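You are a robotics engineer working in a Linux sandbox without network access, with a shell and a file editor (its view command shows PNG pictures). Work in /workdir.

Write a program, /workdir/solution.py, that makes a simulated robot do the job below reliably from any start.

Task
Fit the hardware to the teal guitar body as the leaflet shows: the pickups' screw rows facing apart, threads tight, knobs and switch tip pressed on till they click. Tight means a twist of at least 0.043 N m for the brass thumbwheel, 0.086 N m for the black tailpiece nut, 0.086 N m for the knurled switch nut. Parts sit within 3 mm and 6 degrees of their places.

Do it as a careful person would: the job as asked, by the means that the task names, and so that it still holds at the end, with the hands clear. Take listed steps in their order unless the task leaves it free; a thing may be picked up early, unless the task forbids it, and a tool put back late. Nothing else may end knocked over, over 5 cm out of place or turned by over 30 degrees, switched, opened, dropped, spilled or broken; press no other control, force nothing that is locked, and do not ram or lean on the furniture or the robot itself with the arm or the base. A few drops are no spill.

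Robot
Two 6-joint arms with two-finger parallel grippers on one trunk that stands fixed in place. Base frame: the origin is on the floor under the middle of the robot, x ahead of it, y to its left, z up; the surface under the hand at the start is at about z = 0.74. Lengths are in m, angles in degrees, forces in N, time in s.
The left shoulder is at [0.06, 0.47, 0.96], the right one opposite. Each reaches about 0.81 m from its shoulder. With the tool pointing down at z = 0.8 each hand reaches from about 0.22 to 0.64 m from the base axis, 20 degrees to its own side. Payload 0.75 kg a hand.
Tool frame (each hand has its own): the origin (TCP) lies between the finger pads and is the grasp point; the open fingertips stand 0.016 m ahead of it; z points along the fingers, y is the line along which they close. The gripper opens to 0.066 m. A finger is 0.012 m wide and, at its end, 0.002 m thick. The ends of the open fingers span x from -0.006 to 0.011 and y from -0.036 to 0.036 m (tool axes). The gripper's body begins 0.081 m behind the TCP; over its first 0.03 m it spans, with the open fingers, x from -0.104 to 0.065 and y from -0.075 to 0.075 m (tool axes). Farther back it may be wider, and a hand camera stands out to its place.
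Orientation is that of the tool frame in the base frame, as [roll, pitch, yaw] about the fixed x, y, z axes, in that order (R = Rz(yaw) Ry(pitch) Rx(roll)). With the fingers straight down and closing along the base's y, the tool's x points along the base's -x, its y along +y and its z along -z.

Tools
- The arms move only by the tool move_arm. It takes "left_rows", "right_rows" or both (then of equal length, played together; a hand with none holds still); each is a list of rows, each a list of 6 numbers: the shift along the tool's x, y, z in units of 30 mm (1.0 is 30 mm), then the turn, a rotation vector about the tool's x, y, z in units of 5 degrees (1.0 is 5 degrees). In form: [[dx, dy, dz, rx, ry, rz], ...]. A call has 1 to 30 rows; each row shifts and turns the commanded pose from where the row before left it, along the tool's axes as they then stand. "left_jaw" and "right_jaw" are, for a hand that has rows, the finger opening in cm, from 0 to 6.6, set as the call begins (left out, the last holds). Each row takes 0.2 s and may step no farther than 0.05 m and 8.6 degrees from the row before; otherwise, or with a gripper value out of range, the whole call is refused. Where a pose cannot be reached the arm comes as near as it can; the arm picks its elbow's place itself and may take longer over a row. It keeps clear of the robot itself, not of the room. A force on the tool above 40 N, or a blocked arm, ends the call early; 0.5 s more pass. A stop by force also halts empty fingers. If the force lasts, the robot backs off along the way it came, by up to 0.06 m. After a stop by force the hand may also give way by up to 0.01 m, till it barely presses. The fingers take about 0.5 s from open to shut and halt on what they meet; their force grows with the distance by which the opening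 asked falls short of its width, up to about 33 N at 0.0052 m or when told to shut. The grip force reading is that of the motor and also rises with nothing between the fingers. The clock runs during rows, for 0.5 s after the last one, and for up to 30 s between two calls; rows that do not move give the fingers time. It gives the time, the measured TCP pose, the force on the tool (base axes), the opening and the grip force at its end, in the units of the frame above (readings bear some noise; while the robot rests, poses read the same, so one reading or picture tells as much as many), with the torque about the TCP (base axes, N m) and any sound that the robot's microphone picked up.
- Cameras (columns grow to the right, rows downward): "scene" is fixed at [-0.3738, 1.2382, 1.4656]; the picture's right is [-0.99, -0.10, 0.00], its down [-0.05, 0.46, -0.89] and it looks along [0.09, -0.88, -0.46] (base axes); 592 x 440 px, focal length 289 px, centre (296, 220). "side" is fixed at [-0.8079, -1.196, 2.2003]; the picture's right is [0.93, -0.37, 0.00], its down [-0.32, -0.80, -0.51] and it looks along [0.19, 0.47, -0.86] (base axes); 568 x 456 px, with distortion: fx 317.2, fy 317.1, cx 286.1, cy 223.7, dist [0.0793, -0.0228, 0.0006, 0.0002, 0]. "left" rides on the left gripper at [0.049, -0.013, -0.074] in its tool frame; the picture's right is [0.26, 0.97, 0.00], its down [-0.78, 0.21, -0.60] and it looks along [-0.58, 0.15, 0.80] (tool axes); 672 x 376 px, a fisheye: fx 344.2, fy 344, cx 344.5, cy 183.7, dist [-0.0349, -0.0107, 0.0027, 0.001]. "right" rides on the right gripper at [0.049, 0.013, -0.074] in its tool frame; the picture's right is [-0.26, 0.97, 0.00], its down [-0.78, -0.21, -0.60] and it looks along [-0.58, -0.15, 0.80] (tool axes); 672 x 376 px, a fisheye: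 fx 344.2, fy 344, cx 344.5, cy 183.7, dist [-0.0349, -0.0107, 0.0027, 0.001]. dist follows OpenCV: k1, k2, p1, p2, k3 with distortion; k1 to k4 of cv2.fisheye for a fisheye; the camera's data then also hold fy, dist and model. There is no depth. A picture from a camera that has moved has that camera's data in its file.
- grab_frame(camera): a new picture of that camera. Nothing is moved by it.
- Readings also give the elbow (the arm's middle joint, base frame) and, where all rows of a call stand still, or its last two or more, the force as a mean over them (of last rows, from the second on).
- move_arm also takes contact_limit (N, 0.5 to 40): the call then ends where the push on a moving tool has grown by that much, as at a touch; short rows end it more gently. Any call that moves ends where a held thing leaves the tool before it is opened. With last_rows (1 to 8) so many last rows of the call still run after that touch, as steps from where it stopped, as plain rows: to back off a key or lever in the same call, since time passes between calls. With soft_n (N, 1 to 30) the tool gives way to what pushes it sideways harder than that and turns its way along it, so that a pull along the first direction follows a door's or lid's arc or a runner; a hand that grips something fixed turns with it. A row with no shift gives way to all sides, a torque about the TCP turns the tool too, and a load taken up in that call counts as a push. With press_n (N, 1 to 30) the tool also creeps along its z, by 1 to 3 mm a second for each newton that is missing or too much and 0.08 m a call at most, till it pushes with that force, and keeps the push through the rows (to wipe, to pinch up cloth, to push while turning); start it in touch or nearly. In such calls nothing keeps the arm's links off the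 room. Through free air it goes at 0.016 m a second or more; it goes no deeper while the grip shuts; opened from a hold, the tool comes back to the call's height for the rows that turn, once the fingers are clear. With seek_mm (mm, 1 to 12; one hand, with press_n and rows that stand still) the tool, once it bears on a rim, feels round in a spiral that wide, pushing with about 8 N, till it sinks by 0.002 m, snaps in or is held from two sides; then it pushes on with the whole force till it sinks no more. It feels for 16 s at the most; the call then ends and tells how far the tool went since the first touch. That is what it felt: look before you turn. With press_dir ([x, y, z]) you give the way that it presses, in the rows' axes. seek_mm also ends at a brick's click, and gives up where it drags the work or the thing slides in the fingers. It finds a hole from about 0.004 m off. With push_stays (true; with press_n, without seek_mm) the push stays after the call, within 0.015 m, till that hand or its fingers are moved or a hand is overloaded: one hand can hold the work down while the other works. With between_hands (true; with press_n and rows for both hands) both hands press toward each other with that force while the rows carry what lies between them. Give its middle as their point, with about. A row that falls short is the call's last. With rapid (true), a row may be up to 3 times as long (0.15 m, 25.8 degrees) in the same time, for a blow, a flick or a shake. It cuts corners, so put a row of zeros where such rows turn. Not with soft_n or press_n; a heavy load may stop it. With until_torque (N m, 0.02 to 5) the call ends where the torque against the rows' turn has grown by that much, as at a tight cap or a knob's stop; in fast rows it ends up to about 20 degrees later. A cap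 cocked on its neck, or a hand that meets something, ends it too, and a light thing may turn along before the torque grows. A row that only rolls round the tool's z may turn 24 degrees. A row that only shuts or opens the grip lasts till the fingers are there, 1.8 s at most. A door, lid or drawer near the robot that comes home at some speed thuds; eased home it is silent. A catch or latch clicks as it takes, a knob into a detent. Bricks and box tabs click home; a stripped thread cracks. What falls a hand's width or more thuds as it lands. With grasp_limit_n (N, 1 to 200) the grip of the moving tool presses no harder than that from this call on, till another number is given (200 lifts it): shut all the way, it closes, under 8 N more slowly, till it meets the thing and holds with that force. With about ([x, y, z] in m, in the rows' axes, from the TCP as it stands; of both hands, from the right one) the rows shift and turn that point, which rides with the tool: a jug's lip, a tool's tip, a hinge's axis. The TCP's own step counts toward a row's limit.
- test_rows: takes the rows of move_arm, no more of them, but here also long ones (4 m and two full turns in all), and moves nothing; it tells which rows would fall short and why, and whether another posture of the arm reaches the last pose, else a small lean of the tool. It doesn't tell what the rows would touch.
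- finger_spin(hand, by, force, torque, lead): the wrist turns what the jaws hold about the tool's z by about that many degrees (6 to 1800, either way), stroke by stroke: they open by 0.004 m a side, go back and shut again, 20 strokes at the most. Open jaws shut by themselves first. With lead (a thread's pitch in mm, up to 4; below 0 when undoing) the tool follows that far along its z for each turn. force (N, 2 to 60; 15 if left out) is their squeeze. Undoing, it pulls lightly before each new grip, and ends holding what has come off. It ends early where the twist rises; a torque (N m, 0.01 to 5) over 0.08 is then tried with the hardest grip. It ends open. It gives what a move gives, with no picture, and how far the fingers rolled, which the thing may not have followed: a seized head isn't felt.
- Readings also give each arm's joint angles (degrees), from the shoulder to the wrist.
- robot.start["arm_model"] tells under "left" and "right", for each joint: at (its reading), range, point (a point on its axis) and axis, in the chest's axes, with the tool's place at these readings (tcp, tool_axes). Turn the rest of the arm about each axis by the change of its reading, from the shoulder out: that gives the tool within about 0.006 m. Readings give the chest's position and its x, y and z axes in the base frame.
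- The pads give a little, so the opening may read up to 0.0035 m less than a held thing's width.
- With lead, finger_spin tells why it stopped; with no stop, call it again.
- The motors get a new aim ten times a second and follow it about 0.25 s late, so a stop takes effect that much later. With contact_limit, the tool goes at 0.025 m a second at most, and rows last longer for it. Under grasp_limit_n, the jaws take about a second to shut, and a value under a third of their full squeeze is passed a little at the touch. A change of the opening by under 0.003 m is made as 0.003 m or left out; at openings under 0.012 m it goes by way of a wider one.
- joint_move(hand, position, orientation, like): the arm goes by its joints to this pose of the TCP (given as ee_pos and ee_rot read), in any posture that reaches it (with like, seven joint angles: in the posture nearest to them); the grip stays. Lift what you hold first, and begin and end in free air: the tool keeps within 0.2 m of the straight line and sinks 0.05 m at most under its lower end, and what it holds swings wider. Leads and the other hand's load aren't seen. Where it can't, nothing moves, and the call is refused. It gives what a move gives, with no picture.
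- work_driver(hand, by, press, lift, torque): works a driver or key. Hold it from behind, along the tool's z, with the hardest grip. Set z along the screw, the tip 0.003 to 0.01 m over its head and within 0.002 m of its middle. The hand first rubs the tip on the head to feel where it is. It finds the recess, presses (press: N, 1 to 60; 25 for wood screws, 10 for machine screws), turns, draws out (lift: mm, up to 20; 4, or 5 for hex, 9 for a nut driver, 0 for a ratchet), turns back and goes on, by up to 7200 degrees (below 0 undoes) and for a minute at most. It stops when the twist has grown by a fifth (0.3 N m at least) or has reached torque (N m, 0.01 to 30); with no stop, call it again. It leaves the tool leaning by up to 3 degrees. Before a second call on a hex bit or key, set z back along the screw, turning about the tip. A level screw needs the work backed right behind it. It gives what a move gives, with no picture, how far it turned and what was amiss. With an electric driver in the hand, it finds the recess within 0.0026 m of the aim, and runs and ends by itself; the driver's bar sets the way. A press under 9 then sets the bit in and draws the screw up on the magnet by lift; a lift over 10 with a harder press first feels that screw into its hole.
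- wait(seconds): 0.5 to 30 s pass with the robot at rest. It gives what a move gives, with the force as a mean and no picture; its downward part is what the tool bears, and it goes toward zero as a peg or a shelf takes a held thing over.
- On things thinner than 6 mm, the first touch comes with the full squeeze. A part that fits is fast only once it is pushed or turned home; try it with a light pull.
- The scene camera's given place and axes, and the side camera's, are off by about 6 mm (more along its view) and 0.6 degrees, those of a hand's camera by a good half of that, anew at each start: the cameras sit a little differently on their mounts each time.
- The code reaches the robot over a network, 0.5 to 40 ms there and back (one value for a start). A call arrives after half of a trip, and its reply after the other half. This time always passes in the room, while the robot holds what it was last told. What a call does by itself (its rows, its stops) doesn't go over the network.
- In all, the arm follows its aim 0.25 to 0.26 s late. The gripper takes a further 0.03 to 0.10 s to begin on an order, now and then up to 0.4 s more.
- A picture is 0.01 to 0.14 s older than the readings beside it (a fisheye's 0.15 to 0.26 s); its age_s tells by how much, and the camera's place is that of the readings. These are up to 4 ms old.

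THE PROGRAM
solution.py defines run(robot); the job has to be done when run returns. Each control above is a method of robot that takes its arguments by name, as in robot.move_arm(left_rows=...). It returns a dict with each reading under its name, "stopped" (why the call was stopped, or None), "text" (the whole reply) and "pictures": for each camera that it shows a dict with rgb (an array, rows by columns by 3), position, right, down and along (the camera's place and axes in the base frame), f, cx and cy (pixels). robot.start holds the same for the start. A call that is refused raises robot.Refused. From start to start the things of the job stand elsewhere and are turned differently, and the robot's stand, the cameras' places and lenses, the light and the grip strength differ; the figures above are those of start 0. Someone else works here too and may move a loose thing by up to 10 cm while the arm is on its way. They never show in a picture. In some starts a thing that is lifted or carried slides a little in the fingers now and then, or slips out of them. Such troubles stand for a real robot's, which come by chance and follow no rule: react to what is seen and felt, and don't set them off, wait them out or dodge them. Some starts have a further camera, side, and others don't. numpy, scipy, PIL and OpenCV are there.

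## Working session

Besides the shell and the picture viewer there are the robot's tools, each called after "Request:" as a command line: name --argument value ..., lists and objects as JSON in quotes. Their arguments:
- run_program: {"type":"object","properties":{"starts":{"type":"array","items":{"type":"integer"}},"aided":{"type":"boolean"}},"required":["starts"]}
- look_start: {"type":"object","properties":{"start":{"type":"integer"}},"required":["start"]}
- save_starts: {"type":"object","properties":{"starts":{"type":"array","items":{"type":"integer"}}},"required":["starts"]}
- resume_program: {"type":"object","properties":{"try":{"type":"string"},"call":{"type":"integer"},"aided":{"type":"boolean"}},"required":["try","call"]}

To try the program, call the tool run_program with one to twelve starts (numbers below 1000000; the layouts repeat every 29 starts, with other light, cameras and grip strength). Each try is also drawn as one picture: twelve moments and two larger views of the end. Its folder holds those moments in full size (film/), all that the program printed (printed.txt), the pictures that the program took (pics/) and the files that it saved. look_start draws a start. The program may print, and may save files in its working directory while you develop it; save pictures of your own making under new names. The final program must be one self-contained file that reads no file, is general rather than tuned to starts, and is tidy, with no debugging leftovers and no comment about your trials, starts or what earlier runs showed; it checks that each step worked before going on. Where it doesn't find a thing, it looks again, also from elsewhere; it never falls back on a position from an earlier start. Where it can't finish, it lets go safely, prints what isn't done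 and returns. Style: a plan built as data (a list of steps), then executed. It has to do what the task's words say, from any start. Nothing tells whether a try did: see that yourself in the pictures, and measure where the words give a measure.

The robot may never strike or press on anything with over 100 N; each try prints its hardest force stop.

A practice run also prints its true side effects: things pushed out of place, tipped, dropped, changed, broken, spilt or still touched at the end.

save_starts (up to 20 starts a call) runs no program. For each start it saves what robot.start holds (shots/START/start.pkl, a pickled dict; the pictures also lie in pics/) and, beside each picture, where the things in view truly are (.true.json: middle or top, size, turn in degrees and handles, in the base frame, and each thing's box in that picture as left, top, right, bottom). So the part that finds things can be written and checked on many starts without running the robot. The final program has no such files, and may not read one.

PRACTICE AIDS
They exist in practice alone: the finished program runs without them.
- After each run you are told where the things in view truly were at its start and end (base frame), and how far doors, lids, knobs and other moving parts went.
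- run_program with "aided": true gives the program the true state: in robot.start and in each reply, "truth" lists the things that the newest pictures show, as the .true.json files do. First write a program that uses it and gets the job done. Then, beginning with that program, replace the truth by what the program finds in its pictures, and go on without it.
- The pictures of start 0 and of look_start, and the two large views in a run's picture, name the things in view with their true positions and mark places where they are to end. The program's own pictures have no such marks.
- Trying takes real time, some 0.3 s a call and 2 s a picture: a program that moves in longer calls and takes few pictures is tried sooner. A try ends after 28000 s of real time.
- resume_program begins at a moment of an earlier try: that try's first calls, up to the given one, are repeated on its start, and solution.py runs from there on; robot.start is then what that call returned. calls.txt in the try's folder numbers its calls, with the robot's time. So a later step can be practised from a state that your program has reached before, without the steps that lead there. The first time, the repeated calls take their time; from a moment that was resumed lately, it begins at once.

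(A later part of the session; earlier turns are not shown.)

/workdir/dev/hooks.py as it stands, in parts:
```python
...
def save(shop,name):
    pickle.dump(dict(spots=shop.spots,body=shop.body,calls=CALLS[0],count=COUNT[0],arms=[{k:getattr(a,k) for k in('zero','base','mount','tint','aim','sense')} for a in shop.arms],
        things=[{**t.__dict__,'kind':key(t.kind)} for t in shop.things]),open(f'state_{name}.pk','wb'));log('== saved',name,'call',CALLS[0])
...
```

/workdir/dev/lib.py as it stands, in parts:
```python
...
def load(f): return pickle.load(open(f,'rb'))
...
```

Request:
run_program --starts '[1015,1016,1017,1018,1019,1020,1021,1022,1024,1025,1027,1028]' --aided false

```text
start 1015: the program ran to its end; ended at 2150 s after 1273 calls; force stops 0; side effects: none; picture: runs/045_start1015/film.png
truly, at the start (base frame, m): teal guitar body middle [0.447, 0.027, 0.776], turned -90.0 degrees; covered pickup middle [0.292, 0.309, 0.752], turned 105.0 degrees; cream pickup ring middle [0.462, 0.3, 0.744], turned -97.0 degrees; covered pickup middle [0.344, 0.398, 0.752], turned 30.0 degrees; cream pickup ring middle [0.47, 0.389, 0.744], turned -80.0 degrees; six-saddle bridge middle [0.551, 0.368, 0.747], turned -11.0 degrees; chrome tailpiece middle [0.614, 0.36, 0.747], turned 169.0 degrees; cream control panel middle [0.326, -0.385, 0.756], turned 45.0 degrees; output jack middle [0.644, -0.308, 0.753], turned -109.0 degrees; round switch plate middle [0.46, -0.433, 0.741], turned -93.0 degrees; black pickguard middle [0.573, -0.276, 0.749], turned -90.0 degrees; brass thumbwheel middle [0.569, -0.448, 0.744], turned -114.0 degrees; black tailpiece nut middle [0.424, -0.337, 0.747], turned -110.0 degrees; brass thumbwheel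 middle [0.509, -0.346, 0.744], turned -87.0 degrees; black tailpiece nut middle [0.688, -0.363, 0.747], turned 33.0 degrees; chrome dome knob middle [0.41, -0.264, 0.75], turned 108.0 degrees
truly, at the end (base frame, m): teal guitar body middle [0.447, 0.029, 0.776], turned -89.0 degrees; covered pickup middle [0.448, 0.038, 0.787], turned 91.0 degrees; cream pickup ring middle [0.448, 0.038, 0.791], turned -90.0 degrees; covered pickup middle [0.45, -0.055, 0.787], turned -89.0 degrees; cream pickup ring middle [0.45, -0.056, 0.791], turned 91.0 degrees; six-saddle bridge middle [0.447, 0.09, 0.804], turned 92.0 degrees; chrome tailpiece middle [0.446, 0.14, 0.796], turned -89.0 degrees; cream control panel middle [0.34, 0.113, 0.787], turned -81.0 degrees; output jack middle [0.415, 0.2, 0.784], turned -51.0 degrees; black pickguard middle [0.368, -0.06, 0.795], turned -89.0 degrees; brass thumbwheel middle [0.41, 0.089, 0.793], turned -46.0 degrees; black tailpiece nut middle [0.487, 0.141, 0.803], turned -42.0 degrees; brass thumbwheel middle [0.484, 0.091, 0.793], turned -28.0 degrees; black tailpiece nut middle [0.405, 0.139, 0.803], turned 74.0 degrees; chrome dome knob middle [0.337, 0.132, 0.802], turned 173.0 degrees; chrome dome knob middle [0.331, 0.17, 0.802], turned 72.0 degrees
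switch nut: the fingers lost the switch nut
switch nut: the fingers did not get around the switch nut
All the hardware is fitted.

start 1016: the program ran to its end; ended at 992 s after 580 calls; force stops 1, the hardest at 43 N; side effects: none; picture: runs/045_start1016/film.png
truly, at the start (base frame, m): teal guitar body middle [0.447, 0.077, 0.776], turned -90.0 degrees; covered pickup middle [0.328, 0.371, 0.752], turned -146.0 degrees; cream pickup ring middle [0.427, 0.423, 0.744], turned -71.0 degrees; covered pickup middle [0.312, 0.46, 0.752], turned -67.0 degrees; cream pickup ring middle [0.71, 0.438, 0.744], turned -98.0 degrees; six-saddle bridge middle [0.689, 0.376, 0.747], turned 83.0 degrees; chrome tailpiece middle [0.557, 0.378, 0.747], turned -173.0 degrees; cream control panel middle [0.288, -0.253, 0.756], turned 80.0 degrees; output jack middle [0.551, -0.411, 0.753], turned 26.0 degrees; round switch plate middle [0.447, -0.276, 0.741], turned -104.0 degrees; black pickguard middle [0.573, -0.227, 0.749], turned -90.0 degrees; brass thumbwheel middle [0.499, -0.226, 0.744], turned -1.0 degrees; black tailpiece nut middle [0.462, -0.17, 0.747], turned 110.0 degrees; brass thumbwheel middle [0.358, -0.378, 0.744], turned 130.0 degrees; black tailpiece nut middle [0.352, -0.229, 0.747], turned 99.0 degrees; chrome dome knob middle [0.373, -0.299, 0.75], turned 68.0 degrees
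truly, at the end (base frame, m): teal guitar body middle [0.448, 0.077, 0.776], turned -90.0 degrees; covered pickup middle [0.449, -0.008, 0.787], turned -90.0 degrees; cream pickup ring middle [0.449, 0.084, 0.791], turned -90.0 degrees; covered pickup middle [0.448, 0.084, 0.787], turned 90.0 degrees; cream pickup ring middle [0.448, -0.008, 0.791], turned 90.0 degrees; six-saddle bridge middle [0.689, 0.376, 0.747], turned 83.0 degrees; chrome tailpiece middle [0.557, 0.378, 0.747], turned -173.0 degrees; cream control panel middle [0.288, -0.253, 0.756], turned 80.0 degrees; output jack middle [0.551, -0.411, 0.753], turned 26.0 degrees; round switch plate middle [0.447, -0.276, 0.741], turned -104.0 degrees; black pickguard middle [0.573, -0.227, 0.749], turned -90.0 degrees; brass thumbwheel middle [0.485, 0.137, 0.793], turned 179.0 degrees; black tailpiece nut middle [0.352, -0.229, 0.747], turned 99.0 degrees; chrome dome knob middle [0.373, -0.299, 0.75], turned 68.0 degrees; chrome dome knob middle [0.688, -0.28, 0.75], turned 37.0 degrees; chrome dome knob middle [0.251, 0.018, 0.75], turned 164.0 degrees
pickup ring 2: the pickup ring is not where it was
Stopped: a thumbwheel is nowhere to be seen.
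Not done: thumbwheel 2, bridge, tailpiece, tailpiece nut 1, tailpiece nut 2, output jack, control panel, knob 1, knob 2, knob 3, knob 4, pickguard, switch plate, switch nut, switch tip

start 1017: the program ran to its end; ended at 2447 s after 1392 calls; force stops 2, the hardest at 40 N; side effects: none; picture: runs/045_start1017/film.png
truly, at the start (base frame, m): teal guitar body middle [0.447, -0.023, 0.776], turned -90.0 degrees; covered pickup middle [0.657, 0.276, 0.752], turned 117.0 degrees; cream pickup ring middle [0.439, 0.255, 0.744], turned 99.0 degrees; covered pickup middle [0.314, 0.349, 0.752], turned 121.0 degrees; cream pickup ring middle [0.447, 0.353, 0.744], turned -83.0 degrees; six-saddle bridge middle [0.321, 0.258, 0.747], turned 134.0 degrees; chrome tailpiece middle [0.555, 0.336, 0.747], turned 20.0 degrees; cream control panel middle [0.297, -0.361, 0.756], turned -92.0 degrees; output jack middle [0.315, -0.529, 0.753], turned -80.0 degrees; round switch plate middle [0.47, -0.479, 0.741], turned -94.0 degrees; black pickguard middle [0.573, -0.327, 0.749], turned -90.0 degrees; brass thumbwheel middle [0.688, -0.323, 0.744], turned -32.0 degrees; black tailpiece nut middle [0.634, -0.286, 0.747], turned 96.0 degrees; brass thumbwheel middle [0.502, -0.526, 0.744], turned 8.0 degrees; black tailpiece nut middle [0.635, -0.353, 0.747], turned -107.0 degrees; chrome dome knob middle [0.703, -0.45, 0.75], turned -42.0 degrees
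truly, at the end (base frame, m): teal guitar body middle [0.445, -0.021, 0.776], turned -89.0 degrees; covered pickup middle [0.448, -0.106, 0.787], turned -89.0 degrees; cream pickup ring middle [0.446, -0.014, 0.791], turned -89.0 degrees; covered pickup middle [0.445, -0.013, 0.787], turned 91.0 degrees; cream pickup ring middle [0.448, -0.106, 0.791], turned 90.0 degrees; six-saddle bridge middle [0.444, 0.04, 0.804], turned 91.0 degrees; chrome tailpiece middle [0.443, 0.089, 0.796], turned 90.0 degrees; cream control panel middle [0.338, 0.062, 0.787], turned 98.0 degrees; output jack middle [0.412, 0.149, 0.784], turned 2.0 degrees; round switch plate middle [0.543, -0.166, 0.788], turned -155.0 degrees; black pickguard middle [0.365, -0.112, 0.795], turned -89.0 degrees; brass thumbwheel middle [0.408, 0.039, 0.793], turned 3.0 degrees; black tailpiece nut middle [0.485, 0.09, 0.803], turned 149.0 degrees; brass thumbwheel middle [0.482, 0.04, 0.793], turned 91.0 degrees; black tailpiece nut middle [0.403, 0.089, 0.803], turned -55.0 degrees; chrome dome knob middle [0.341, 0.043, 0.802], turned 17.0 degrees
thumbwheel 1: the fingers did not get around the thumbwheel
tailpiece nut 1: the fingers did not get around the tailpiece nut
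switch plate: the switch plate is not in the fingers
switch tip: the switch tip could not be brought to its place
All the hardware is fitted.

start 1018: the program ran to its end; ended at 2254 s after 1358 calls; force stops 0; side effects: none; picture: runs/045_start1018/film.png
truly, at the start (base frame, m): teal guitar body middle [0.447, 0.027, 0.776], turned -90.0 degrees; covered pickup middle [0.386, 0.292, 0.752], turned 0.0 degrees; cream pickup ring middle [0.701, 0.335, 0.744], turned -156.0 degrees; covered pickup middle [0.321, 0.406, 0.752], turned 45.0 degrees; cream pickup ring middle [0.446, 0.409, 0.744], turned -107.0 degrees; six-saddle bridge middle [0.585, 0.395, 0.747], turned 35.0 degrees; chrome tailpiece middle [0.491, 0.304, 0.747], turned 174.0 degrees; cream control panel middle [0.295, -0.289, 0.756], turned -99.0 degrees; output jack middle [0.469, -0.342, 0.753], turned -80.0 degrees; round switch plate middle [0.527, -0.369, 0.741], turned -82.0 degrees; black pickguard middle [0.597, -0.283, 0.749], turned -93.0 degrees; brass thumbwheel middle [0.319, -0.466, 0.744], turned -82.0 degrees; black tailpiece nut middle [0.364, -0.225, 0.747], turned -160.0 degrees; black tailpiece nut middle [0.309, -0.399, 0.747], turned -165.0 degrees; chrome dome knob middle [0.729, -0.319, 0.75], turned -93.0 degrees; chrome dome knob middle [0.381, -0.374, 0.75], turned 72.0 degrees
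truly, at the end (base frame, m): teal guitar body middle [0.445, 0.023, 0.776], turned -90.0 degrees; covered pickup middle [0.446, -0.061, 0.787], turned -90.0 degrees; cream pickup ring middle [0.445, -0.061, 0.791], turned 90.0 degrees; covered pickup middle [0.446, 0.031, 0.787], turned 90.0 degrees; cream pickup ring middle [0.447, 0.032, 0.791], turned -90.0 degrees; six-saddle bridge middle [0.447, 0.084, 0.804], turned 90.0 degrees; chrome tailpiece middle [0.447, 0.134, 0.796], turned -90.0 degrees; cream control panel middle [0.34, 0.11, 0.787], turned 98.0 degrees; black pickguard middle [0.364, -0.065, 0.795], turned -90.0 degrees; brass thumbwheel middle [0.483, 0.084, 0.793], turned -18.0 degrees; black tailpiece nut middle [0.405, 0.134, 0.803], turned -146.0 degrees; brass thumbwheel middle [0.409, 0.084, 0.793], turned 98.0 degrees; black tailpiece nut middle [0.487, 0.134, 0.803], turned -136.0 degrees; chrome dome knob middle [0.347, 0.053, 0.802], turned -53.0 degrees; chrome dome knob middle [0.337, 0.128, 0.802], turned 149.0 degrees; chrome dome knob middle [0.332, 0.166, 0.802], turned -143.0 degrees
bridge: the bridge is not in the fingers
All the hardware is fitted.

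start 1019: the program ran to its end; ended at 2271 s after 1293 calls; force stops 1, the hardest at 40 N; side effects: none; picture: runs/045_start1019/film.png
truly, at the start (base frame, m): teal guitar body middle [0.447, 0.027, 0.776], turned -90.0 degrees; covered pickup middle [0.284, 0.314, 0.752], turned 149.0 degrees; cream pickup ring middle [0.668, 0.291, 0.744], turned 111.0 degrees; covered pickup middle [0.391, 0.405, 0.752], turned -136.0 degrees; cream pickup ring middle [0.432, 0.299, 0.744], turned -96.0 degrees; six-saddle bridge middle [0.526, 0.364, 0.747], turned -102.0 degrees; chrome tailpiece middle [0.625, 0.389, 0.747], turned 144.0 degrees; cream control panel middle [0.333, -0.333, 0.756], turned -96.0 degrees; output jack middle [0.676, -0.273, 0.753], turned -141.0 degrees; round switch plate middle [0.648, -0.359, 0.741], turned -72.0 degrees; black pickguard middle [0.556, -0.274, 0.749], turned -91.0 degrees; brass thumbwheel middle [0.405, -0.34, 0.744], turned -179.0 degrees; black tailpiece nut middle [0.272, -0.351, 0.747], turned -81.0 degrees; brass thumbwheel middle [0.647, -0.489, 0.744], turned 36.0 degrees; black tailpiece nut middle [0.475, -0.384, 0.747], turned 123.0 degrees; chrome dome knob middle [0.272, -0.212, 0.75], turned 64.0 degrees
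truly, at the end (base frame, m): teal guitar body middle [0.447, 0.024, 0.776], turned -90.0 degrees; covered pickup middle [0.448, 0.032, 0.787], turned 90.0 degrees; cream pickup ring middle [0.449, -0.06, 0.791], turned 90.0 degrees; covered pickup middle [0.448, -0.061, 0.787], turned -90.0 degrees; cream pickup ring middle [0.449, 0.032, 0.791], turned -90.0 degrees; six-saddle bridge middle [0.448, 0.085, 0.804], turned -90.0 degrees; chrome tailpiece middle [0.448, 0.135, 0.796], turned 90.0 degrees; cream control panel middle [0.342, 0.11, 0.787], turned 98.0 degrees; output jack middle [0.419, 0.194, 0.784], turned -65.0 degrees; round switch plate middle [0.543, -0.124, 0.788], turned 81.0 degrees; black pickguard middle [0.367, -0.065, 0.795], turned -90.0 degrees; black tailpiece nut middle [0.489, 0.134, 0.803], turned -49.0 degrees; black tailpiece nut middle [0.407, 0.134, 0.803], turned 162.0 degrees; chrome dome knob middle [0.334, 0.166, 0.802], turned 112.0 degrees; chrome dome knob middle [0.339, 0.129, 0.802], turned 58.0 degrees; black machine head middle [0.331, -0.564, 0.763], turned -86.0 degrees
pickup ring 1: the pickup ring is not in the fingers
pickup ring 2: the pickup ring is not in the fingers
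All the hardware is fitted.

start 1020: the program ran to its end; ended at 2198 s after 1284 calls; force stops 0; side effects: none; picture: runs/045_start1020/film.png
truly, at the start (base frame, m): teal guitar body middle [0.447, 0.027, 0.776], turned -90.0 degrees; covered pickup middle [0.315, 0.291, 0.752], turned -89.0 degrees; cream pickup ring middle [0.469, 0.316, 0.744], turned -89.0 degrees; covered pickup middle [0.339, 0.378, 0.752], turned -124.0 degrees; cream pickup ring middle [0.453, 0.403, 0.744], turned -11.0 degrees; six-saddle bridge middle [0.571, 0.364, 0.747], turned 60.0 degrees; chrome tailpiece middle [0.672, 0.383, 0.747], turned -135.0 degrees; cream control panel middle [0.308, -0.307, 0.756], turned -92.0 degrees; output jack middle [0.415, -0.236, 0.753], turned 79.0 degrees; round switch plate middle [0.7, -0.273, 0.741], turned -122.0 degrees; black pickguard middle [0.573, -0.277, 0.749], turned -90.0 degrees; black tailpiece nut middle [0.661, -0.21, 0.747], turned -112.0 degrees; brass thumbwheel middle [0.665, -0.379, 0.744], turned -40.0 degrees; black tailpiece nut middle [0.664, -0.335, 0.747], turned -179.0 degrees; chrome dome knob middle [0.254, -0.264, 0.75], turned -161.0 degrees; chrome dome knob middle [0.379, -0.428, 0.75], turned -137.0 degrees
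truly, at the end (base frame, m): teal guitar body middle [0.448, 0.025, 0.776], turned -91.0 degrees; covered pickup middle [0.449, 0.033, 0.787], turned 89.0 degrees; cream pickup ring middle [0.448, -0.062, 0.791], turned 89.0 degrees; covered pickup middle [0.448, -0.061, 0.787], turned -91.0 degrees; cream pickup ring middle [0.45, 0.032, 0.791], turned 89.0 degrees; six-saddle bridge middle [0.449, 0.086, 0.804], turned 90.0 degrees; chrome tailpiece middle [0.45, 0.136, 0.796], turned 89.0 degrees; cream control panel middle [0.344, 0.112, 0.787], turned 98.0 degrees; output jack middle [0.422, 0.196, 0.784], turned 123.0 degrees; round switch plate middle [0.542, -0.124, 0.788], turned -74.0 degrees; black pickguard middle [0.366, -0.064, 0.795], turned -90.0 degrees; black tailpiece nut middle [0.491, 0.135, 0.803], turned -72.0 degrees; black tailpiece nut middle [0.409, 0.136, 0.803], turned -134.0 degrees; chrome dome knob middle [0.336, 0.169, 0.802], turned -134.0 degrees; chrome dome knob middle [0.341, 0.131, 0.802], turned 144.0 degrees; black machine head middle [0.331, -0.564, 0.763], turned -86.0 degrees
pickup ring 1: the pickup ring is not in the fingers
switch plate: the right arm was stopped on its way: stopped in row 12 (right hand): the held thing left the tool; the commanded pose is now the measured one
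All the hardware is fitted.

start 1021: the program ran to its end; ended at 2759 s after 1544 calls; force stops 0; side effects: none; picture: runs/045_start1021/film.png
truly, at the start (base frame, m): teal guitar body middle [0.447, 0.027, 0.776], turned -90.0 degrees; covered pickup middle [0.306, 0.32, 0.752], turned -51.0 degrees; cream pickup ring middle [0.745, 0.362, 0.744], turned 89.0 degrees; covered pickup middle [0.421, 0.389, 0.752], turned 142.0 degrees; cream pickup ring middle [0.522, 0.411, 0.744], turned 169.0 degrees; six-saddle bridge middle [0.643, 0.328, 0.747], turned 59.0 degrees; chrome tailpiece middle [0.529, 0.316, 0.747], turned 114.0 degrees; cream control panel middle [0.377, -0.308, 0.756], turned 79.0 degrees; output jack middle [0.301, -0.29, 0.753], turned 167.0 degrees; round switch plate middle [0.688, -0.311, 0.741], turned -52.0 degrees; black pickguard middle [0.573, -0.276, 0.749], turned -90.0 degrees; brass thumbwheel middle [0.518, -0.344, 0.744], turned 4.0 degrees; black tailpiece nut middle [0.513, -0.259, 0.747], turned 29.0 degrees; brass thumbwheel middle [0.302, -0.425, 0.744], turned -33.0 degrees; black tailpiece nut middle [0.487, -0.303, 0.747], turned -154.0 degrees; chrome dome knob middle [0.565, -0.473, 0.75], turned -123.0 degrees
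truly, at the end (base frame, m): teal guitar body middle [0.445, 0.031, 0.776], turned -88.0 degrees; covered pickup middle [0.446, 0.039, 0.787], turned 92.0 degrees; cream pickup ring middle [0.447, -0.055, 0.791], turned -88.0 degrees; covered pickup middle [0.447, -0.054, 0.787], turned -89.0 degrees; cream pickup ring middle [0.446, 0.039, 0.791], turned 92.0 degrees; six-saddle bridge middle [0.444, 0.092, 0.804], turned 92.0 degrees; chrome tailpiece middle [0.442, 0.142, 0.796], turned 91.0 degrees; cream control panel middle [0.337, 0.113, 0.787], turned -80.0 degrees; output jack middle [0.411, 0.201, 0.784], turned -153.0 degrees; round switch plate middle [0.688, -0.311, 0.741], turned -52.0 degrees; black pickguard middle [0.372, -0.06, 0.798], turned -81.0 degrees; brass thumbwheel middle [0.407, 0.09, 0.793], turned 45.0 degrees; black tailpiece nut middle [0.402, 0.14, 0.803], turned 58.0 degrees; brass thumbwheel middle [0.481, 0.093, 0.793], turned -17.0 degrees; black tailpiece nut middle [0.484, 0.143, 0.803], turned -129.0 degrees; chrome dome knob middle [0.328, 0.169, 0.802], turned -15.0 degrees
tailpiece nut 1: the tailpiece nut is not on its thread
tailpiece nut 1: the left arm was stopped on its way: stopped in row 5 (left hand): the held thing left the tool; the commanded pose is now the measured one
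pickguard: the pickguard does not sit in its place
pickguard: no arm can bring the pickguard to its place
pickguard: the fingers did not get around the pickguard
pickguard: the pickguard is not in the fingers
pickguard: the fingers did not get around the pickguard
pickguard: the pickguard is not in the fingers
pickguard: no arm can bring the pickguard to its place
pickguard: no arm can bring the pickguard to its place
pickguard: no arm can bring the pickguard to its place
pickguard: no arm can bring the pickguard to its place
pickguard: no arm can bring the pickguard to its place
pickguard: no arm can bring the pickguard to its place
pickguard: no arm can bring the pickguard to its place
pickguard: no arm can bring the pickguard to its place
pickguard: no arm can bring the pickguard to its place
pickguard: no arm can bring the pickguard to its place
pickguard: no arm can bring the pickguard to its place
pickguard: no arm can bring the pickguard to its place
pickguard: no arm can bring the pickguard to its place
pickguard: no arm can bring the pickguard to its place
Stopped: the pickguard could not be fitted.
Not done: pickguard, switch plate, switch nut, switch tip

start 1022: the program ran to its end; ended at 2475 s after 1396 calls; force stops 0; side effects: none; picture: runs/045_start1022/film.png
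truly, at the start (base frame, m): teal guitar body middle [0.497, 0.078, 0.776], turned -90.0 degrees; covered pickup middle [0.355, 0.355, 0.752], turned -10.0 degrees; cream pickup ring middle [0.524, 0.345, 0.744], turned 173.0 degrees; covered pickup middle [0.326, 0.449, 0.752], turned 151.0 degrees; cream pickup ring middle [0.512, 0.446, 0.744], turned 64.0 degrees; six-saddle bridge middle [0.631, 0.403, 0.747], turned 47.0 degrees; chrome tailpiece middle [0.722, 0.437, 0.747], turned 15.0 degrees; cream control panel middle [0.344, -0.259, 0.756], turned -94.0 degrees; output jack middle [0.4, -0.406, 0.753], turned 98.0 degrees; round switch plate middle [0.525, -0.327, 0.741], turned -95.0 degrees; black pickguard middle [0.62, -0.22, 0.749], turned -89.0 degrees; brass thumbwheel middle [0.717, -0.311, 0.744], turned -175.0 degrees; black tailpiece nut middle [0.756, -0.361, 0.747], turned -43.0 degrees; brass thumbwheel middle [0.536, -0.28, 0.744], turned 91.0 degrees; black tailpiece nut middle [0.549, -0.411, 0.747], turned 85.0 degrees; chrome dome knob middle [0.579, -0.322, 0.75], turned -176.0 degrees
truly, at the end (base frame, m): teal guitar body middle [0.465, 0.069, 0.776], turned -100.0 degrees; covered pickup middle [0.451, -0.015, 0.787], turned -100.0 degrees; cream pickup ring middle [0.452, -0.014, 0.791], turned -100.0 degrees; covered pickup middle [0.468, 0.077, 0.787], turned 80.0 degrees; cream pickup ring middle [0.468, 0.077, 0.791], turned 81.0 degrees; six-saddle bridge middle [0.476, 0.129, 0.804], turned 81.0 degrees; chrome tailpiece middle [0.484, 0.178, 0.796], turned -100.0 degrees; cream control panel middle [0.377, 0.171, 0.787], turned 88.0 degrees; black pickguard middle [0.369, -0.005, 0.795], turned -100.0 degrees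; brass thumbwheel middle [0.439, 0.135, 0.793], turned -107.0 degrees; black tailpiece nut middle [0.444, 0.185, 0.803], turned -10.0 degrees; brass thumbwheel middle [0.512, 0.122, 0.793], turned 132.0 degrees; black tailpiece nut middle [0.525, 0.171, 0.803], turned 122.0 degrees; chrome dome knob middle [0.375, 0.114, 0.802], turned -127.0 degrees; chrome dome knob middle [0.376, 0.152, 0.802], turned -166.0 degrees; chrome dome knob middle [0.377, 0.19, 0.802], turned 175.0 degrees
control panel: the right arm was stopped on its way: stopped in row 8 (right hand): the held thing left the tool; the commanded pose is now the measured one
switch nut: the fingers lost the switch nut
All the hardware is fitted.

start 1024: the program ran to its end; ended at 2148 s after 1254 calls; force stops 0; side effects: none; picture: runs/045_start1024/film.png
truly, at the start (base frame, m): teal guitar body middle [0.447, 0.027, 0.776], turned -90.0 degrees; covered pickup middle [0.303, 0.296, 0.752], turned -63.0 degrees; cream pickup ring middle [0.425, 0.334, 0.744], turned 112.0 degrees; covered pickup middle [0.295, 0.406, 0.752], turned -161.0 degrees; cream pickup ring middle [0.466, 0.425, 0.744], turned -84.0 degrees; six-saddle bridge middle [0.614, 0.316, 0.747], turned 91.0 degrees; chrome tailpiece middle [0.581, 0.398, 0.747], turned -40.0 degrees; cream control panel middle [0.298, -0.292, 0.756], turned -83.0 degrees; output jack middle [0.465, -0.229, 0.753], turned -121.0 degrees; round switch plate middle [0.634, -0.394, 0.741], turned -95.0 degrees; black pickguard middle [0.573, -0.277, 0.749], turned -90.0 degrees; brass thumbwheel middle [0.41, -0.403, 0.744], turned -65.0 degrees; black tailpiece nut middle [0.359, -0.462, 0.747], turned -64.0 degrees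; brass thumbwheel middle [0.688, -0.246, 0.744], turned 52.0 degrees; black tailpiece nut middle [0.657, -0.126, 0.747], turned 18.0 degrees; chrome dome knob middle [0.408, -0.254, 0.75], turned -133.0 degrees
truly, at the end (base frame, m): teal guitar body middle [0.447, 0.028, 0.776], turned -90.0 degrees; covered pickup middle [0.448, -0.057, 0.787], turned -89.0 degrees; cream pickup ring middle [0.448, 0.036, 0.791], turned 91.0 degrees; covered pickup middle [0.447, 0.036, 0.787], turned 91.0 degrees; cream pickup ring middle [0.449, -0.056, 0.791], turned 91.0 degrees; six-saddle bridge middle [0.447, 0.089, 0.804], turned 91.0 degrees; chrome tailpiece middle [0.446, 0.139, 0.796], turned -90.0 degrees; cream control panel middle [0.34, 0.112, 0.787], turned 99.0 degrees; output jack middle [0.416, 0.198, 0.784], turned -76.0 degrees; round switch plate middle [0.543, -0.119, 0.788], turned -39.0 degrees; black pickguard middle [0.367, -0.062, 0.795], turned -89.0 degrees; brass thumbwheel middle [0.484, 0.089, 0.793], turned 9.0 degrees; black tailpiece nut middle [0.488, 0.139, 0.803], turned 2.0 degrees; brass thumbwheel middle [0.41, 0.088, 0.793], turned 90.0 degrees; black tailpiece nut middle [0.406, 0.138, 0.803], turned 19.0 degrees; chrome dome knob middle [0.332, 0.168, 0.802], turned 170.0 degrees
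switch tip: the switch tip is not where it was
All the hardware is fitted.

start 1025: the program ran to its end; ended at 2160 s after 1284 calls; force stops 0; side effects: none; picture: runs/045_start1025/film.png
truly, at the start (base frame, m): teal guitar body middle [0.447, 0.027, 0.776], turned -90.0 degrees; covered pickup middle [0.651, 0.293, 0.752], turned 85.0 degrees; cream pickup ring middle [0.469, 0.304, 0.744], turned 171.0 degrees; covered pickup middle [0.307, 0.338, 0.752], turned 117.0 degrees; cream pickup ring middle [0.539, 0.405, 0.744], turned 100.0 degrees; six-saddle bridge middle [0.359, 0.268, 0.747], turned -97.0 degrees; chrome tailpiece middle [0.652, 0.401, 0.747], turned -52.0 degrees; cream control panel middle [0.269, -0.309, 0.756], turned 87.0 degrees; output jack middle [0.345, -0.235, 0.753], turned -90.0 degrees; round switch plate middle [0.476, -0.286, 0.741], turned -114.0 degrees; black pickguard middle [0.556, -0.277, 0.749], turned -91.0 degrees; brass thumbwheel middle [0.352, -0.304, 0.744], turned -69.0 degrees; black tailpiece nut middle [0.705, -0.259, 0.747], turned 178.0 degrees; brass thumbwheel middle [0.686, -0.401, 0.744], turned 174.0 degrees; black tailpiece nut middle [0.51, -0.396, 0.747], turned -56.0 degrees; chrome dome knob middle [0.304, -0.429, 0.75], turned 36.0 degrees
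truly, at the end (base frame, m): teal guitar body middle [0.447, 0.027, 0.776], turned -90.0 degrees; covered pickup middle [0.449, -0.058, 0.787], turned -90.0 degrees; cream pickup ring middle [0.449, 0.035, 0.791], turned -89.0 degrees; covered pickup middle [0.448, 0.035, 0.787], turned 91.0 degrees; cream pickup ring middle [0.449, -0.058, 0.791], turned -90.0 degrees; six-saddle bridge middle [0.448, 0.088, 0.804], turned -89.0 degrees; chrome tailpiece middle [0.448, 0.137, 0.796], turned 89.0 degrees; cream control panel middle [0.341, 0.111, 0.787], turned -82.0 degrees; output jack middle [0.417, 0.197, 0.784], turned -52.0 degrees; round switch plate middle [0.543, -0.12, 0.788], turned -68.0 degrees; black pickguard middle [0.367, -0.062, 0.795], turned -90.0 degrees; black tailpiece nut middle [0.407, 0.137, 0.803], turned -143.0 degrees; black tailpiece nut middle [0.489, 0.137, 0.803], turned -2.0 degrees; chrome dome knob middle [0.333, 0.168, 0.802], turned 95.0 degrees; chrome dome knob middle [0.339, 0.13, 0.802], turned -124.0 degrees; amber switch tip middle [0.543, -0.12, 0.81], turned -97.0 degrees
All the hardware is fitted.

start 1027: the program ran to its end; ended at 2466 s after 1419 calls; force stops 0; side effects: none; picture: runs/045_start1027/film.png
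truly, at the start (base frame, m): teal guitar body middle [0.499, -0.014, 0.776], turned -89.0 degrees; covered pickup middle [0.322, 0.37, 0.752], turned 20.0 degrees; cream pickup ring middle [0.383, 0.259, 0.744], turned -73.0 degrees; covered pickup middle [0.492, 0.266, 0.752], turned -113.0 degrees; cream pickup ring middle [0.518, 0.361, 0.744], turned -81.0 degrees; six-saddle bridge middle [0.68, 0.345, 0.747], turned -27.0 degrees; chrome tailpiece middle [0.645, 0.243, 0.747], turned -81.0 degrees; cream control panel middle [0.344, -0.392, 0.756], turned 90.0 degrees; output jack middle [0.448, -0.456, 0.753], turned -59.0 degrees; round switch plate middle [0.684, -0.426, 0.741], turned -94.0 degrees; black pickguard middle [0.623, -0.327, 0.749], turned -90.0 degrees; brass thumbwheel middle [0.753, -0.37, 0.744], turned -50.0 degrees; black tailpiece nut middle [0.746, -0.458, 0.747], turned -9.0 degrees; brass thumbwheel middle [0.471, -0.324, 0.744], turned -146.0 degrees; black tailpiece nut middle [0.503, -0.444, 0.747], turned 91.0 degrees; chrome dome knob middle [0.39, -0.364, 0.75], turned 121.0 degrees
truly, at the end (base frame, m): teal guitar body middle [0.489, -0.018, 0.776], turned -94.0 degrees; covered pickup middle [0.491, -0.01, 0.787], turned 86.0 degrees; cream pickup ring middle [0.491, -0.011, 0.791], turned 87.0 degrees; covered pickup middle [0.485, -0.103, 0.787], turned -94.0 degrees; cream pickup ring middle [0.485, -0.103, 0.791], turned 86.0 degrees; six-saddle bridge middle [0.494, 0.042, 0.804], turned -94.0 degrees; chrome tailpiece middle [0.497, 0.092, 0.796], turned -94.0 degrees; cream control panel middle [0.39, 0.074, 0.787], turned -85.0 degrees; output jack middle [0.471, 0.153, 0.784], turned -146.0 degrees;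 round switch plate middle [0.575, -0.172, 0.788], turned -35.0 degrees; black pickguard middle [0.403, -0.102, 0.795], turned -94.0 degrees; brass thumbwheel middle [0.457, 0.045, 0.793], turned -4.0 degrees; black tailpiece nut middle [0.456, 0.095, 0.803], turned 41.0 degrees; brass thumbwheel middle [0.531, 0.04, 0.793], turned -111.0 degrees; black tailpiece nut middle [0.538, 0.089, 0.803], turned 131.0 degrees; chrome dome knob middle [0.386, 0.131, 0.802], turned -163.0 degrees
pickup ring 2: the right arm was stopped on its way: stopped in row 11 (right hand): the held thing left the tool; the commanded pose is now the measured one
thumbwheel 1: the fingers lost the thumbwheel
control panel: the right arm was stopped on its way: stopped in row 5 (right hand): the held thing left the tool; the commanded pose is now the measured one
knob 2: the left arm was stopped on its way: stopped in row 5 (left hand): the held thing left the tool; the commanded pose is now the measured one
All the hardware is fitted.

start 1028: the program ran to its end; ended at 2530 s after 1261 calls; force stops 0; side effects: none; picture: runs/045_start1028/film.png
truly, at the start (base frame, m): teal guitar body middle [0.447, -0.073, 0.776], turned -90.0 degrees; covered pickup middle [0.314, 0.217, 0.752], turned 93.0 degrees; cream pickup ring middle [0.417, 0.224, 0.744], turned -88.0 degrees; covered pickup middle [0.449, 0.306, 0.752], turned 172.0 degrees; cream pickup ring middle [0.363, 0.315, 0.744], turned -179.0 degrees; six-saddle bridge middle [0.667, 0.216, 0.747], turned -124.0 degrees; chrome tailpiece middle [0.643, 0.29, 0.747], turned -100.0 degrees; cream control panel middle [0.375, -0.419, 0.756], turned -4.0 degrees; output jack middle [0.489, -0.444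, 0.753], turned -83.0 degrees; round switch plate middle [0.642, -0.438, 0.741], turned -86.0 degrees; black pickguard middle [0.555, -0.391, 0.749], turned -90.0 degrees; brass thumbwheel middle [0.425, -0.517, 0.744], turned -3.0 degrees; black tailpiece nut middle [0.376, -0.486, 0.747], turned 94.0 degrees; brass thumbwheel middle [0.252, -0.207, 0.744], turned -108.0 degrees; black tailpiece nut middle [0.484, -0.328, 0.747], turned 32.0 degrees; chrome dome knob middle [0.439, -0.349, 0.75], turned 179.0 degrees
truly, at the end (base frame, m): teal guitar body middle [0.45, -0.071, 0.776], turned -90.0 degrees; covered pickup middle [0.451, -0.063, 0.787], turned 90.0 degrees; cream pickup ring middle [0.451, -0.155, 0.791], turned 90.0 degrees; covered pickup middle [0.45, -0.156, 0.787], turned -90.0 degrees; cream pickup ring middle [0.451, -0.063, 0.791], turned 90.0 degrees; six-saddle bridge middle [0.452, -0.01, 0.804], turned -90.0 degrees; chrome tailpiece middle [0.451, 0.04, 0.796], turned -91.0 degrees; cream control panel middle [0.375, -0.419, 0.756], turned -4.0 degrees; round switch plate middle [0.642, -0.438, 0.741], turned -86.0 degrees; black pickguard middle [0.555, -0.391, 0.749], turned -90.0 degrees; brass thumbwheel middle [0.414, -0.01, 0.793], turned 60.0 degrees; chrome dome knob middle [0.439, -0.349, 0.75], turned 179.0 degrees; chrome dome knob middle [0.659, -0.535, 0.75], turned -44.0 degrees; chrome dome knob middle [0.638, -0.359, 0.75], turned 23.0 degrees; chrome dome knob middle [0.377, -0.306, 0.75], turned 91.0 degrees; knurled switch nut middle [0.505, -0.501, 0.743], turned 34.0 degrees
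thumbwheel 1: the fingers lost the thumbwheel
tailpiece nut 1: the fingers did not get around the tailpiece nut
output jack: the output jack is not where it was
output jack: the output jack is not where it was
output jack: no arm can bring the output jack to its place
output jack: no arm can bring the output jack to its place
Stopped: a output jack is nowhere to be seen.
Not done: output jack, control panel, knob 1, knob 2, knob 3, knob 4, pickguard, switch plate, switch nut, switch tip
```

```bash
cd /workdir; for d in runs/045_*; do echo -n "$(stat -c %z $d/film.png | cut -c12-16) "; done; echo; cat > /tmp/mm.py <<'E'
import sys,glob,json,os
from PIL import Image, ImageDraw
d=sys.argv[1]; a=int(sys.argv[2]); n=int(sys.argv[3]); st=int(sys.argv[4]) if len(sys.argv)>4 else 1
fs=sorted(glob.glob(d+'/pics/*.png'),key=lambda f:int(os.path.basename(f).split('_')[0]))
fs=fs[a:][::st][:n]
W=Image.new('RGB',(504*4,282*((len(fs)+3)//4)))
for i,f in enumerate(fs):
    im=Image.open(f).convert('RGB').resize((504,282)); j=json.load(open(f[:-3]+'json'))
    ImageDraw.Draw(im).text((4,4),os.path.basename(f)+' '+str([round(v,3) for v in j.get('position',[])]),fill='red')
    W.paste(im,(504*(i%4),282*(i//4)))
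W.save(sys.argv[5] if len(sys.argv)>5 else '/tmp/m.png')
E
python3 /tmp/mm.py runs/045_start1028 -56 24 1 /tmp/m1.png; python3 /tmp/mm.py runs/045_start1016 -48 24 2 /tmp/m2.png;  grep -n "def find" -A62 solution.py | head -150
```

```text
07:40 07:06 07:46 07:41 07:44 07:42 07:54 07:54 07:41 07:40 07:47 07:45 
494:def find_edges(picture, look, edges, span, hidden):
495-    """Looks across model edges (world points and directions) for the step from the material to its surroundings.
496-
497-    Returns which were in view, how clear each step is, its distance in pixels and the pixels per millimetre of each point.
498-    """
499-    points = edges[:, :3]
500-    pixels = picture.project(points)
501-    slope = (picture.project(points[:, None] + 0.05 * np.eye(3)) - pixels[:, None]) / 0.05
502-    way = unit(np.einsum("ni,nij->nj", edges[:, 3:6], slope))
503-    normal = np.c_[way[:, 1], -way[:, 0]]
504-    steps = np.arange(-span - 3, span + 3.01, 0.5)
505-    grid = pixels[:, None] + steps[:, None] * normal[:, None]
506-    covered = sample(hidden, grid, 1) > 0
507-    if look == "any":
508-        fall = np.linalg.norm(ndimage.gaussian_filter1d(np.log(sample(picture.rgb, grid) + 20), 2.0, axis=1, order=1), axis=2) * 9
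509-    else:
510-        fall = -ndimage.gaussian_filter1d(sample(picture.layer(look), grid), 2.0, axis=1, order=1) * 6.5
511-    fall[ndimage.maximum_filter1d(covered, 7, axis=1)] = 0
512-    score = np.minimum(fall, 0.7 + 0.1 * fall) * np.exp(-0.5 * (steps / (span + 1)) ** 2)
513-    best, each = score[:, 6:-6].argmax(1) + 6, np.arange(len(points))
514-    clarity = fall[each, best]
515-    change = ndimage.gaussian_filter1d(sample(picture.rgb, grid), 1.2, axis=1, order=1)
516-    change = np.einsum("nkc,nc->nk", change, change[each, best])
517-    for _ in range(3):
518-        best = best + np.argmax([change[each, best + k] for k in (-1, 0, 1)], axis=0) - 1
519-    before, peak, after = (change[each, best + k] for k in (-1, 0, 1))
520-    distance = steps[best] + np.clip(0.25 * (before - after) / np.minimum(before - 2 * peak + after, -1e-9), -0.5, 0.5)
521-    visible = ~covered[:, len(steps) // 2 - 3:len(steps) // 2 + 4].any(1)
522-    return visible, clarity, distance, np.einsum("nij,nj->ni", slope, normal)
523-
524-
525-@dataclass
526-class Fit:
527-    pose: np.ndarray
528-    seen: int
529-    matched: int
530-    weight: np.ndarray
531-
532-    @property
533-    def quality(self):
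534-        return min(self.matched / max(self.seen, 12), 1)
535-
536-    @property
537-    def sound(self):
538-        return self.matched >= 25 and self.quality >= 0.5 or self.matched >= 14 and self.quality >= 0.7
539-
540-    @property
541-    def evidence(self):
542-        return self.matched - self.seen / 2
543-
544-
545-def fit(views, guess, doubt, spans=(8, 5, 3, 2, 2), axes=None):
546-    """Moves a model until its edges lie on those in the pictures; the edges may all stand out a little, as under glare.
547-
548-    views lists (picture, mask of hidden pixels, function that gives the edges); doubt is the prior spread along and about axes.
549-    """
550-    anchor = guess if axes is None else pose(guess[:3, 3], axes[:3, :3])
551-    prior, moved, result = np.diag(1 / np.square([*doubt, 0.3])), np.zeros(7), Fit(guess, 0, 0, np.zeros((6, 6)))
552-    for span in spans:
553-        frame, rows, gaps, seen = anchor @ nudge(moved[:6]), [np.zeros((0, 7))], [np.zeros(0)], 0
554-        for picture, hidden, edges_of in views:
555-            for look, edges in edges_of(result.pose, picture):
556-                if len(edges):
--
1401:    def find(self, kind, likely=()):
1402-        """Looks for one more part of a kind: around some likely places, over the body, and then all over the bench from several sides."""
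1403-        kinds, pictures, candidates = ATTITUDES.get(kind, [kind]), [], []
1404-        corners = [self.body @ shift(x, y) for x in (-110, 90) for y in (-60, 60)]
1405-        for aside, place in [*itertools.product((0, 70, -70), likely), *itertools.product((0,), corners)]:
1406-            pictures += self.look_at(place[:3, 3], aside)
1407-            candidates += self.spot(pictures, kinds, (TABLE, TOP), likely)[:2] if pictures else []
1408-            if thing := self.confirm(candidates, kinds, 0.38):
1409-                return thing
1410-        if thing := len(kinds) > 1 and self.confirm(candidates, kinds, 0.25):
1411-            return thing
1412-        for aside in (0, 50, -50):
1413-            bench = self.take_stock(aside)
1414-            if thing := self.loose(kind) or self.confirm(self.spot(pictures + bench, kinds, (TABLE, TOP), likely), kinds, 0.2):
1415-                return thing
1416-        raise Hopeless(f"a {kind.name} is nowhere to be seen")
1417-
1418-    def screens(self, level, without=None):
1419-        """The solids of the known things that reach above a level."""
1420-        return [solid for thing in self.things if thing is not without for solid in thing.solids if solid[:, 2].max() > level]
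1421-
1422-    def view_of(self, picture, thing):
1423-        lowest = min(apply(thing.pose, shape[:, :3])[:, 2].max() for _, shape in thing.kind.features)
1424-        return picture, picture.screened(self.screens(lowest + 0.5, thing))
1425-
1426-    def mounted(self, kinds):
1427-        """The parts of some kinds that are fixed to the body."""
1428-        things = [thing for thing in self.things if thing.fitted] + [Thing(TOGGLE, self.body @ SWITCH)]
1429-        return [thing for thing in things if thing.kind in kinds]
1430-
1431-    def landmarks(self, picture, kinds):
1432-        """Views of the mounted parts of some kinds, as features of the body."""
1433-        def edges_of(thing):
1434-            seat = inverse(self.body) @ thing.pose
1435-            return lambda body, _: thing.kind.edges(body @ seat, picture)
1436-        return [(*self.view_of(picture, thing), edges_of(thing)) for thing in self.mounted(kinds)]
1437-
1438-    def locate_body(self, picture, focus, hosts=()):
1439-        """Brings the body's pose up to date, most exactly at a point on it; some mounted parts may have the last word."""
1440-        views = [(picture, picture.screened(self.screens(TOP), 4), body_edges), *self.landmarks(picture, (RING, TAILPIECE, CAP_NUT, PANEL, PLATE))]
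1441-        found = fit(views, self.body, (2, 2, 0.8, 0.15, 0.15, 0.6), (10, 6, 4, 3, 2))
1442-        for guess in (lambda: self.body, lambda: match_body(picture, self.body, 105, range(-18, 19, 3))):
1443-            if found.quality < 0.6 and found.seen > 25:
1444-                wider = fit(views, guess(), (8, 8, 0.8, 0.15, 0.15, 3), (30, 22, 14, 10, 6, 4, 3, 2))
1445-                found = wider if wider.matched > found.matched + 15 and wider.quality > 0.55 else found
1446-        for host in hosts:
1447-            spans, doubt = {PANEL: ((8, 5, 3, 2), 0.8), SWITCH_NUT: ((3, 2), 0.2)}.get(host, ((20, 14, 8, 5, 3, 2), 1))
1448-            refined = fit(self.landmarks(picture, (host,)), found.pose if found.sound else self.body,
1449-                          doubt * np.array([2, 2, 1, 0.18, 0.18, 0.5]), spans)
1450-            found = refined if refined.sound else found
1451-        if not found.sound:
1452-            return False
1453-        point, level = apply(inverse(self.body), focus), turn(z=bearing(found.pose[:2, 0]))
1454-        x, y, z = apply(found.pose, point) - apply(level, point)
1455-        picture.arm.base[2] += TOP - z
1456-        picture.place()
1457-        self.move_body(shift(x, y, TOP) @ level)
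1458-        return True
1459-
1460-    def move_body(self, body):
1461-        for thing in self.things:
1462-            if thing.aboard and thing.held is None:
1463-                thing.pose = body @ inverse(self.body) @ thing.pose
```

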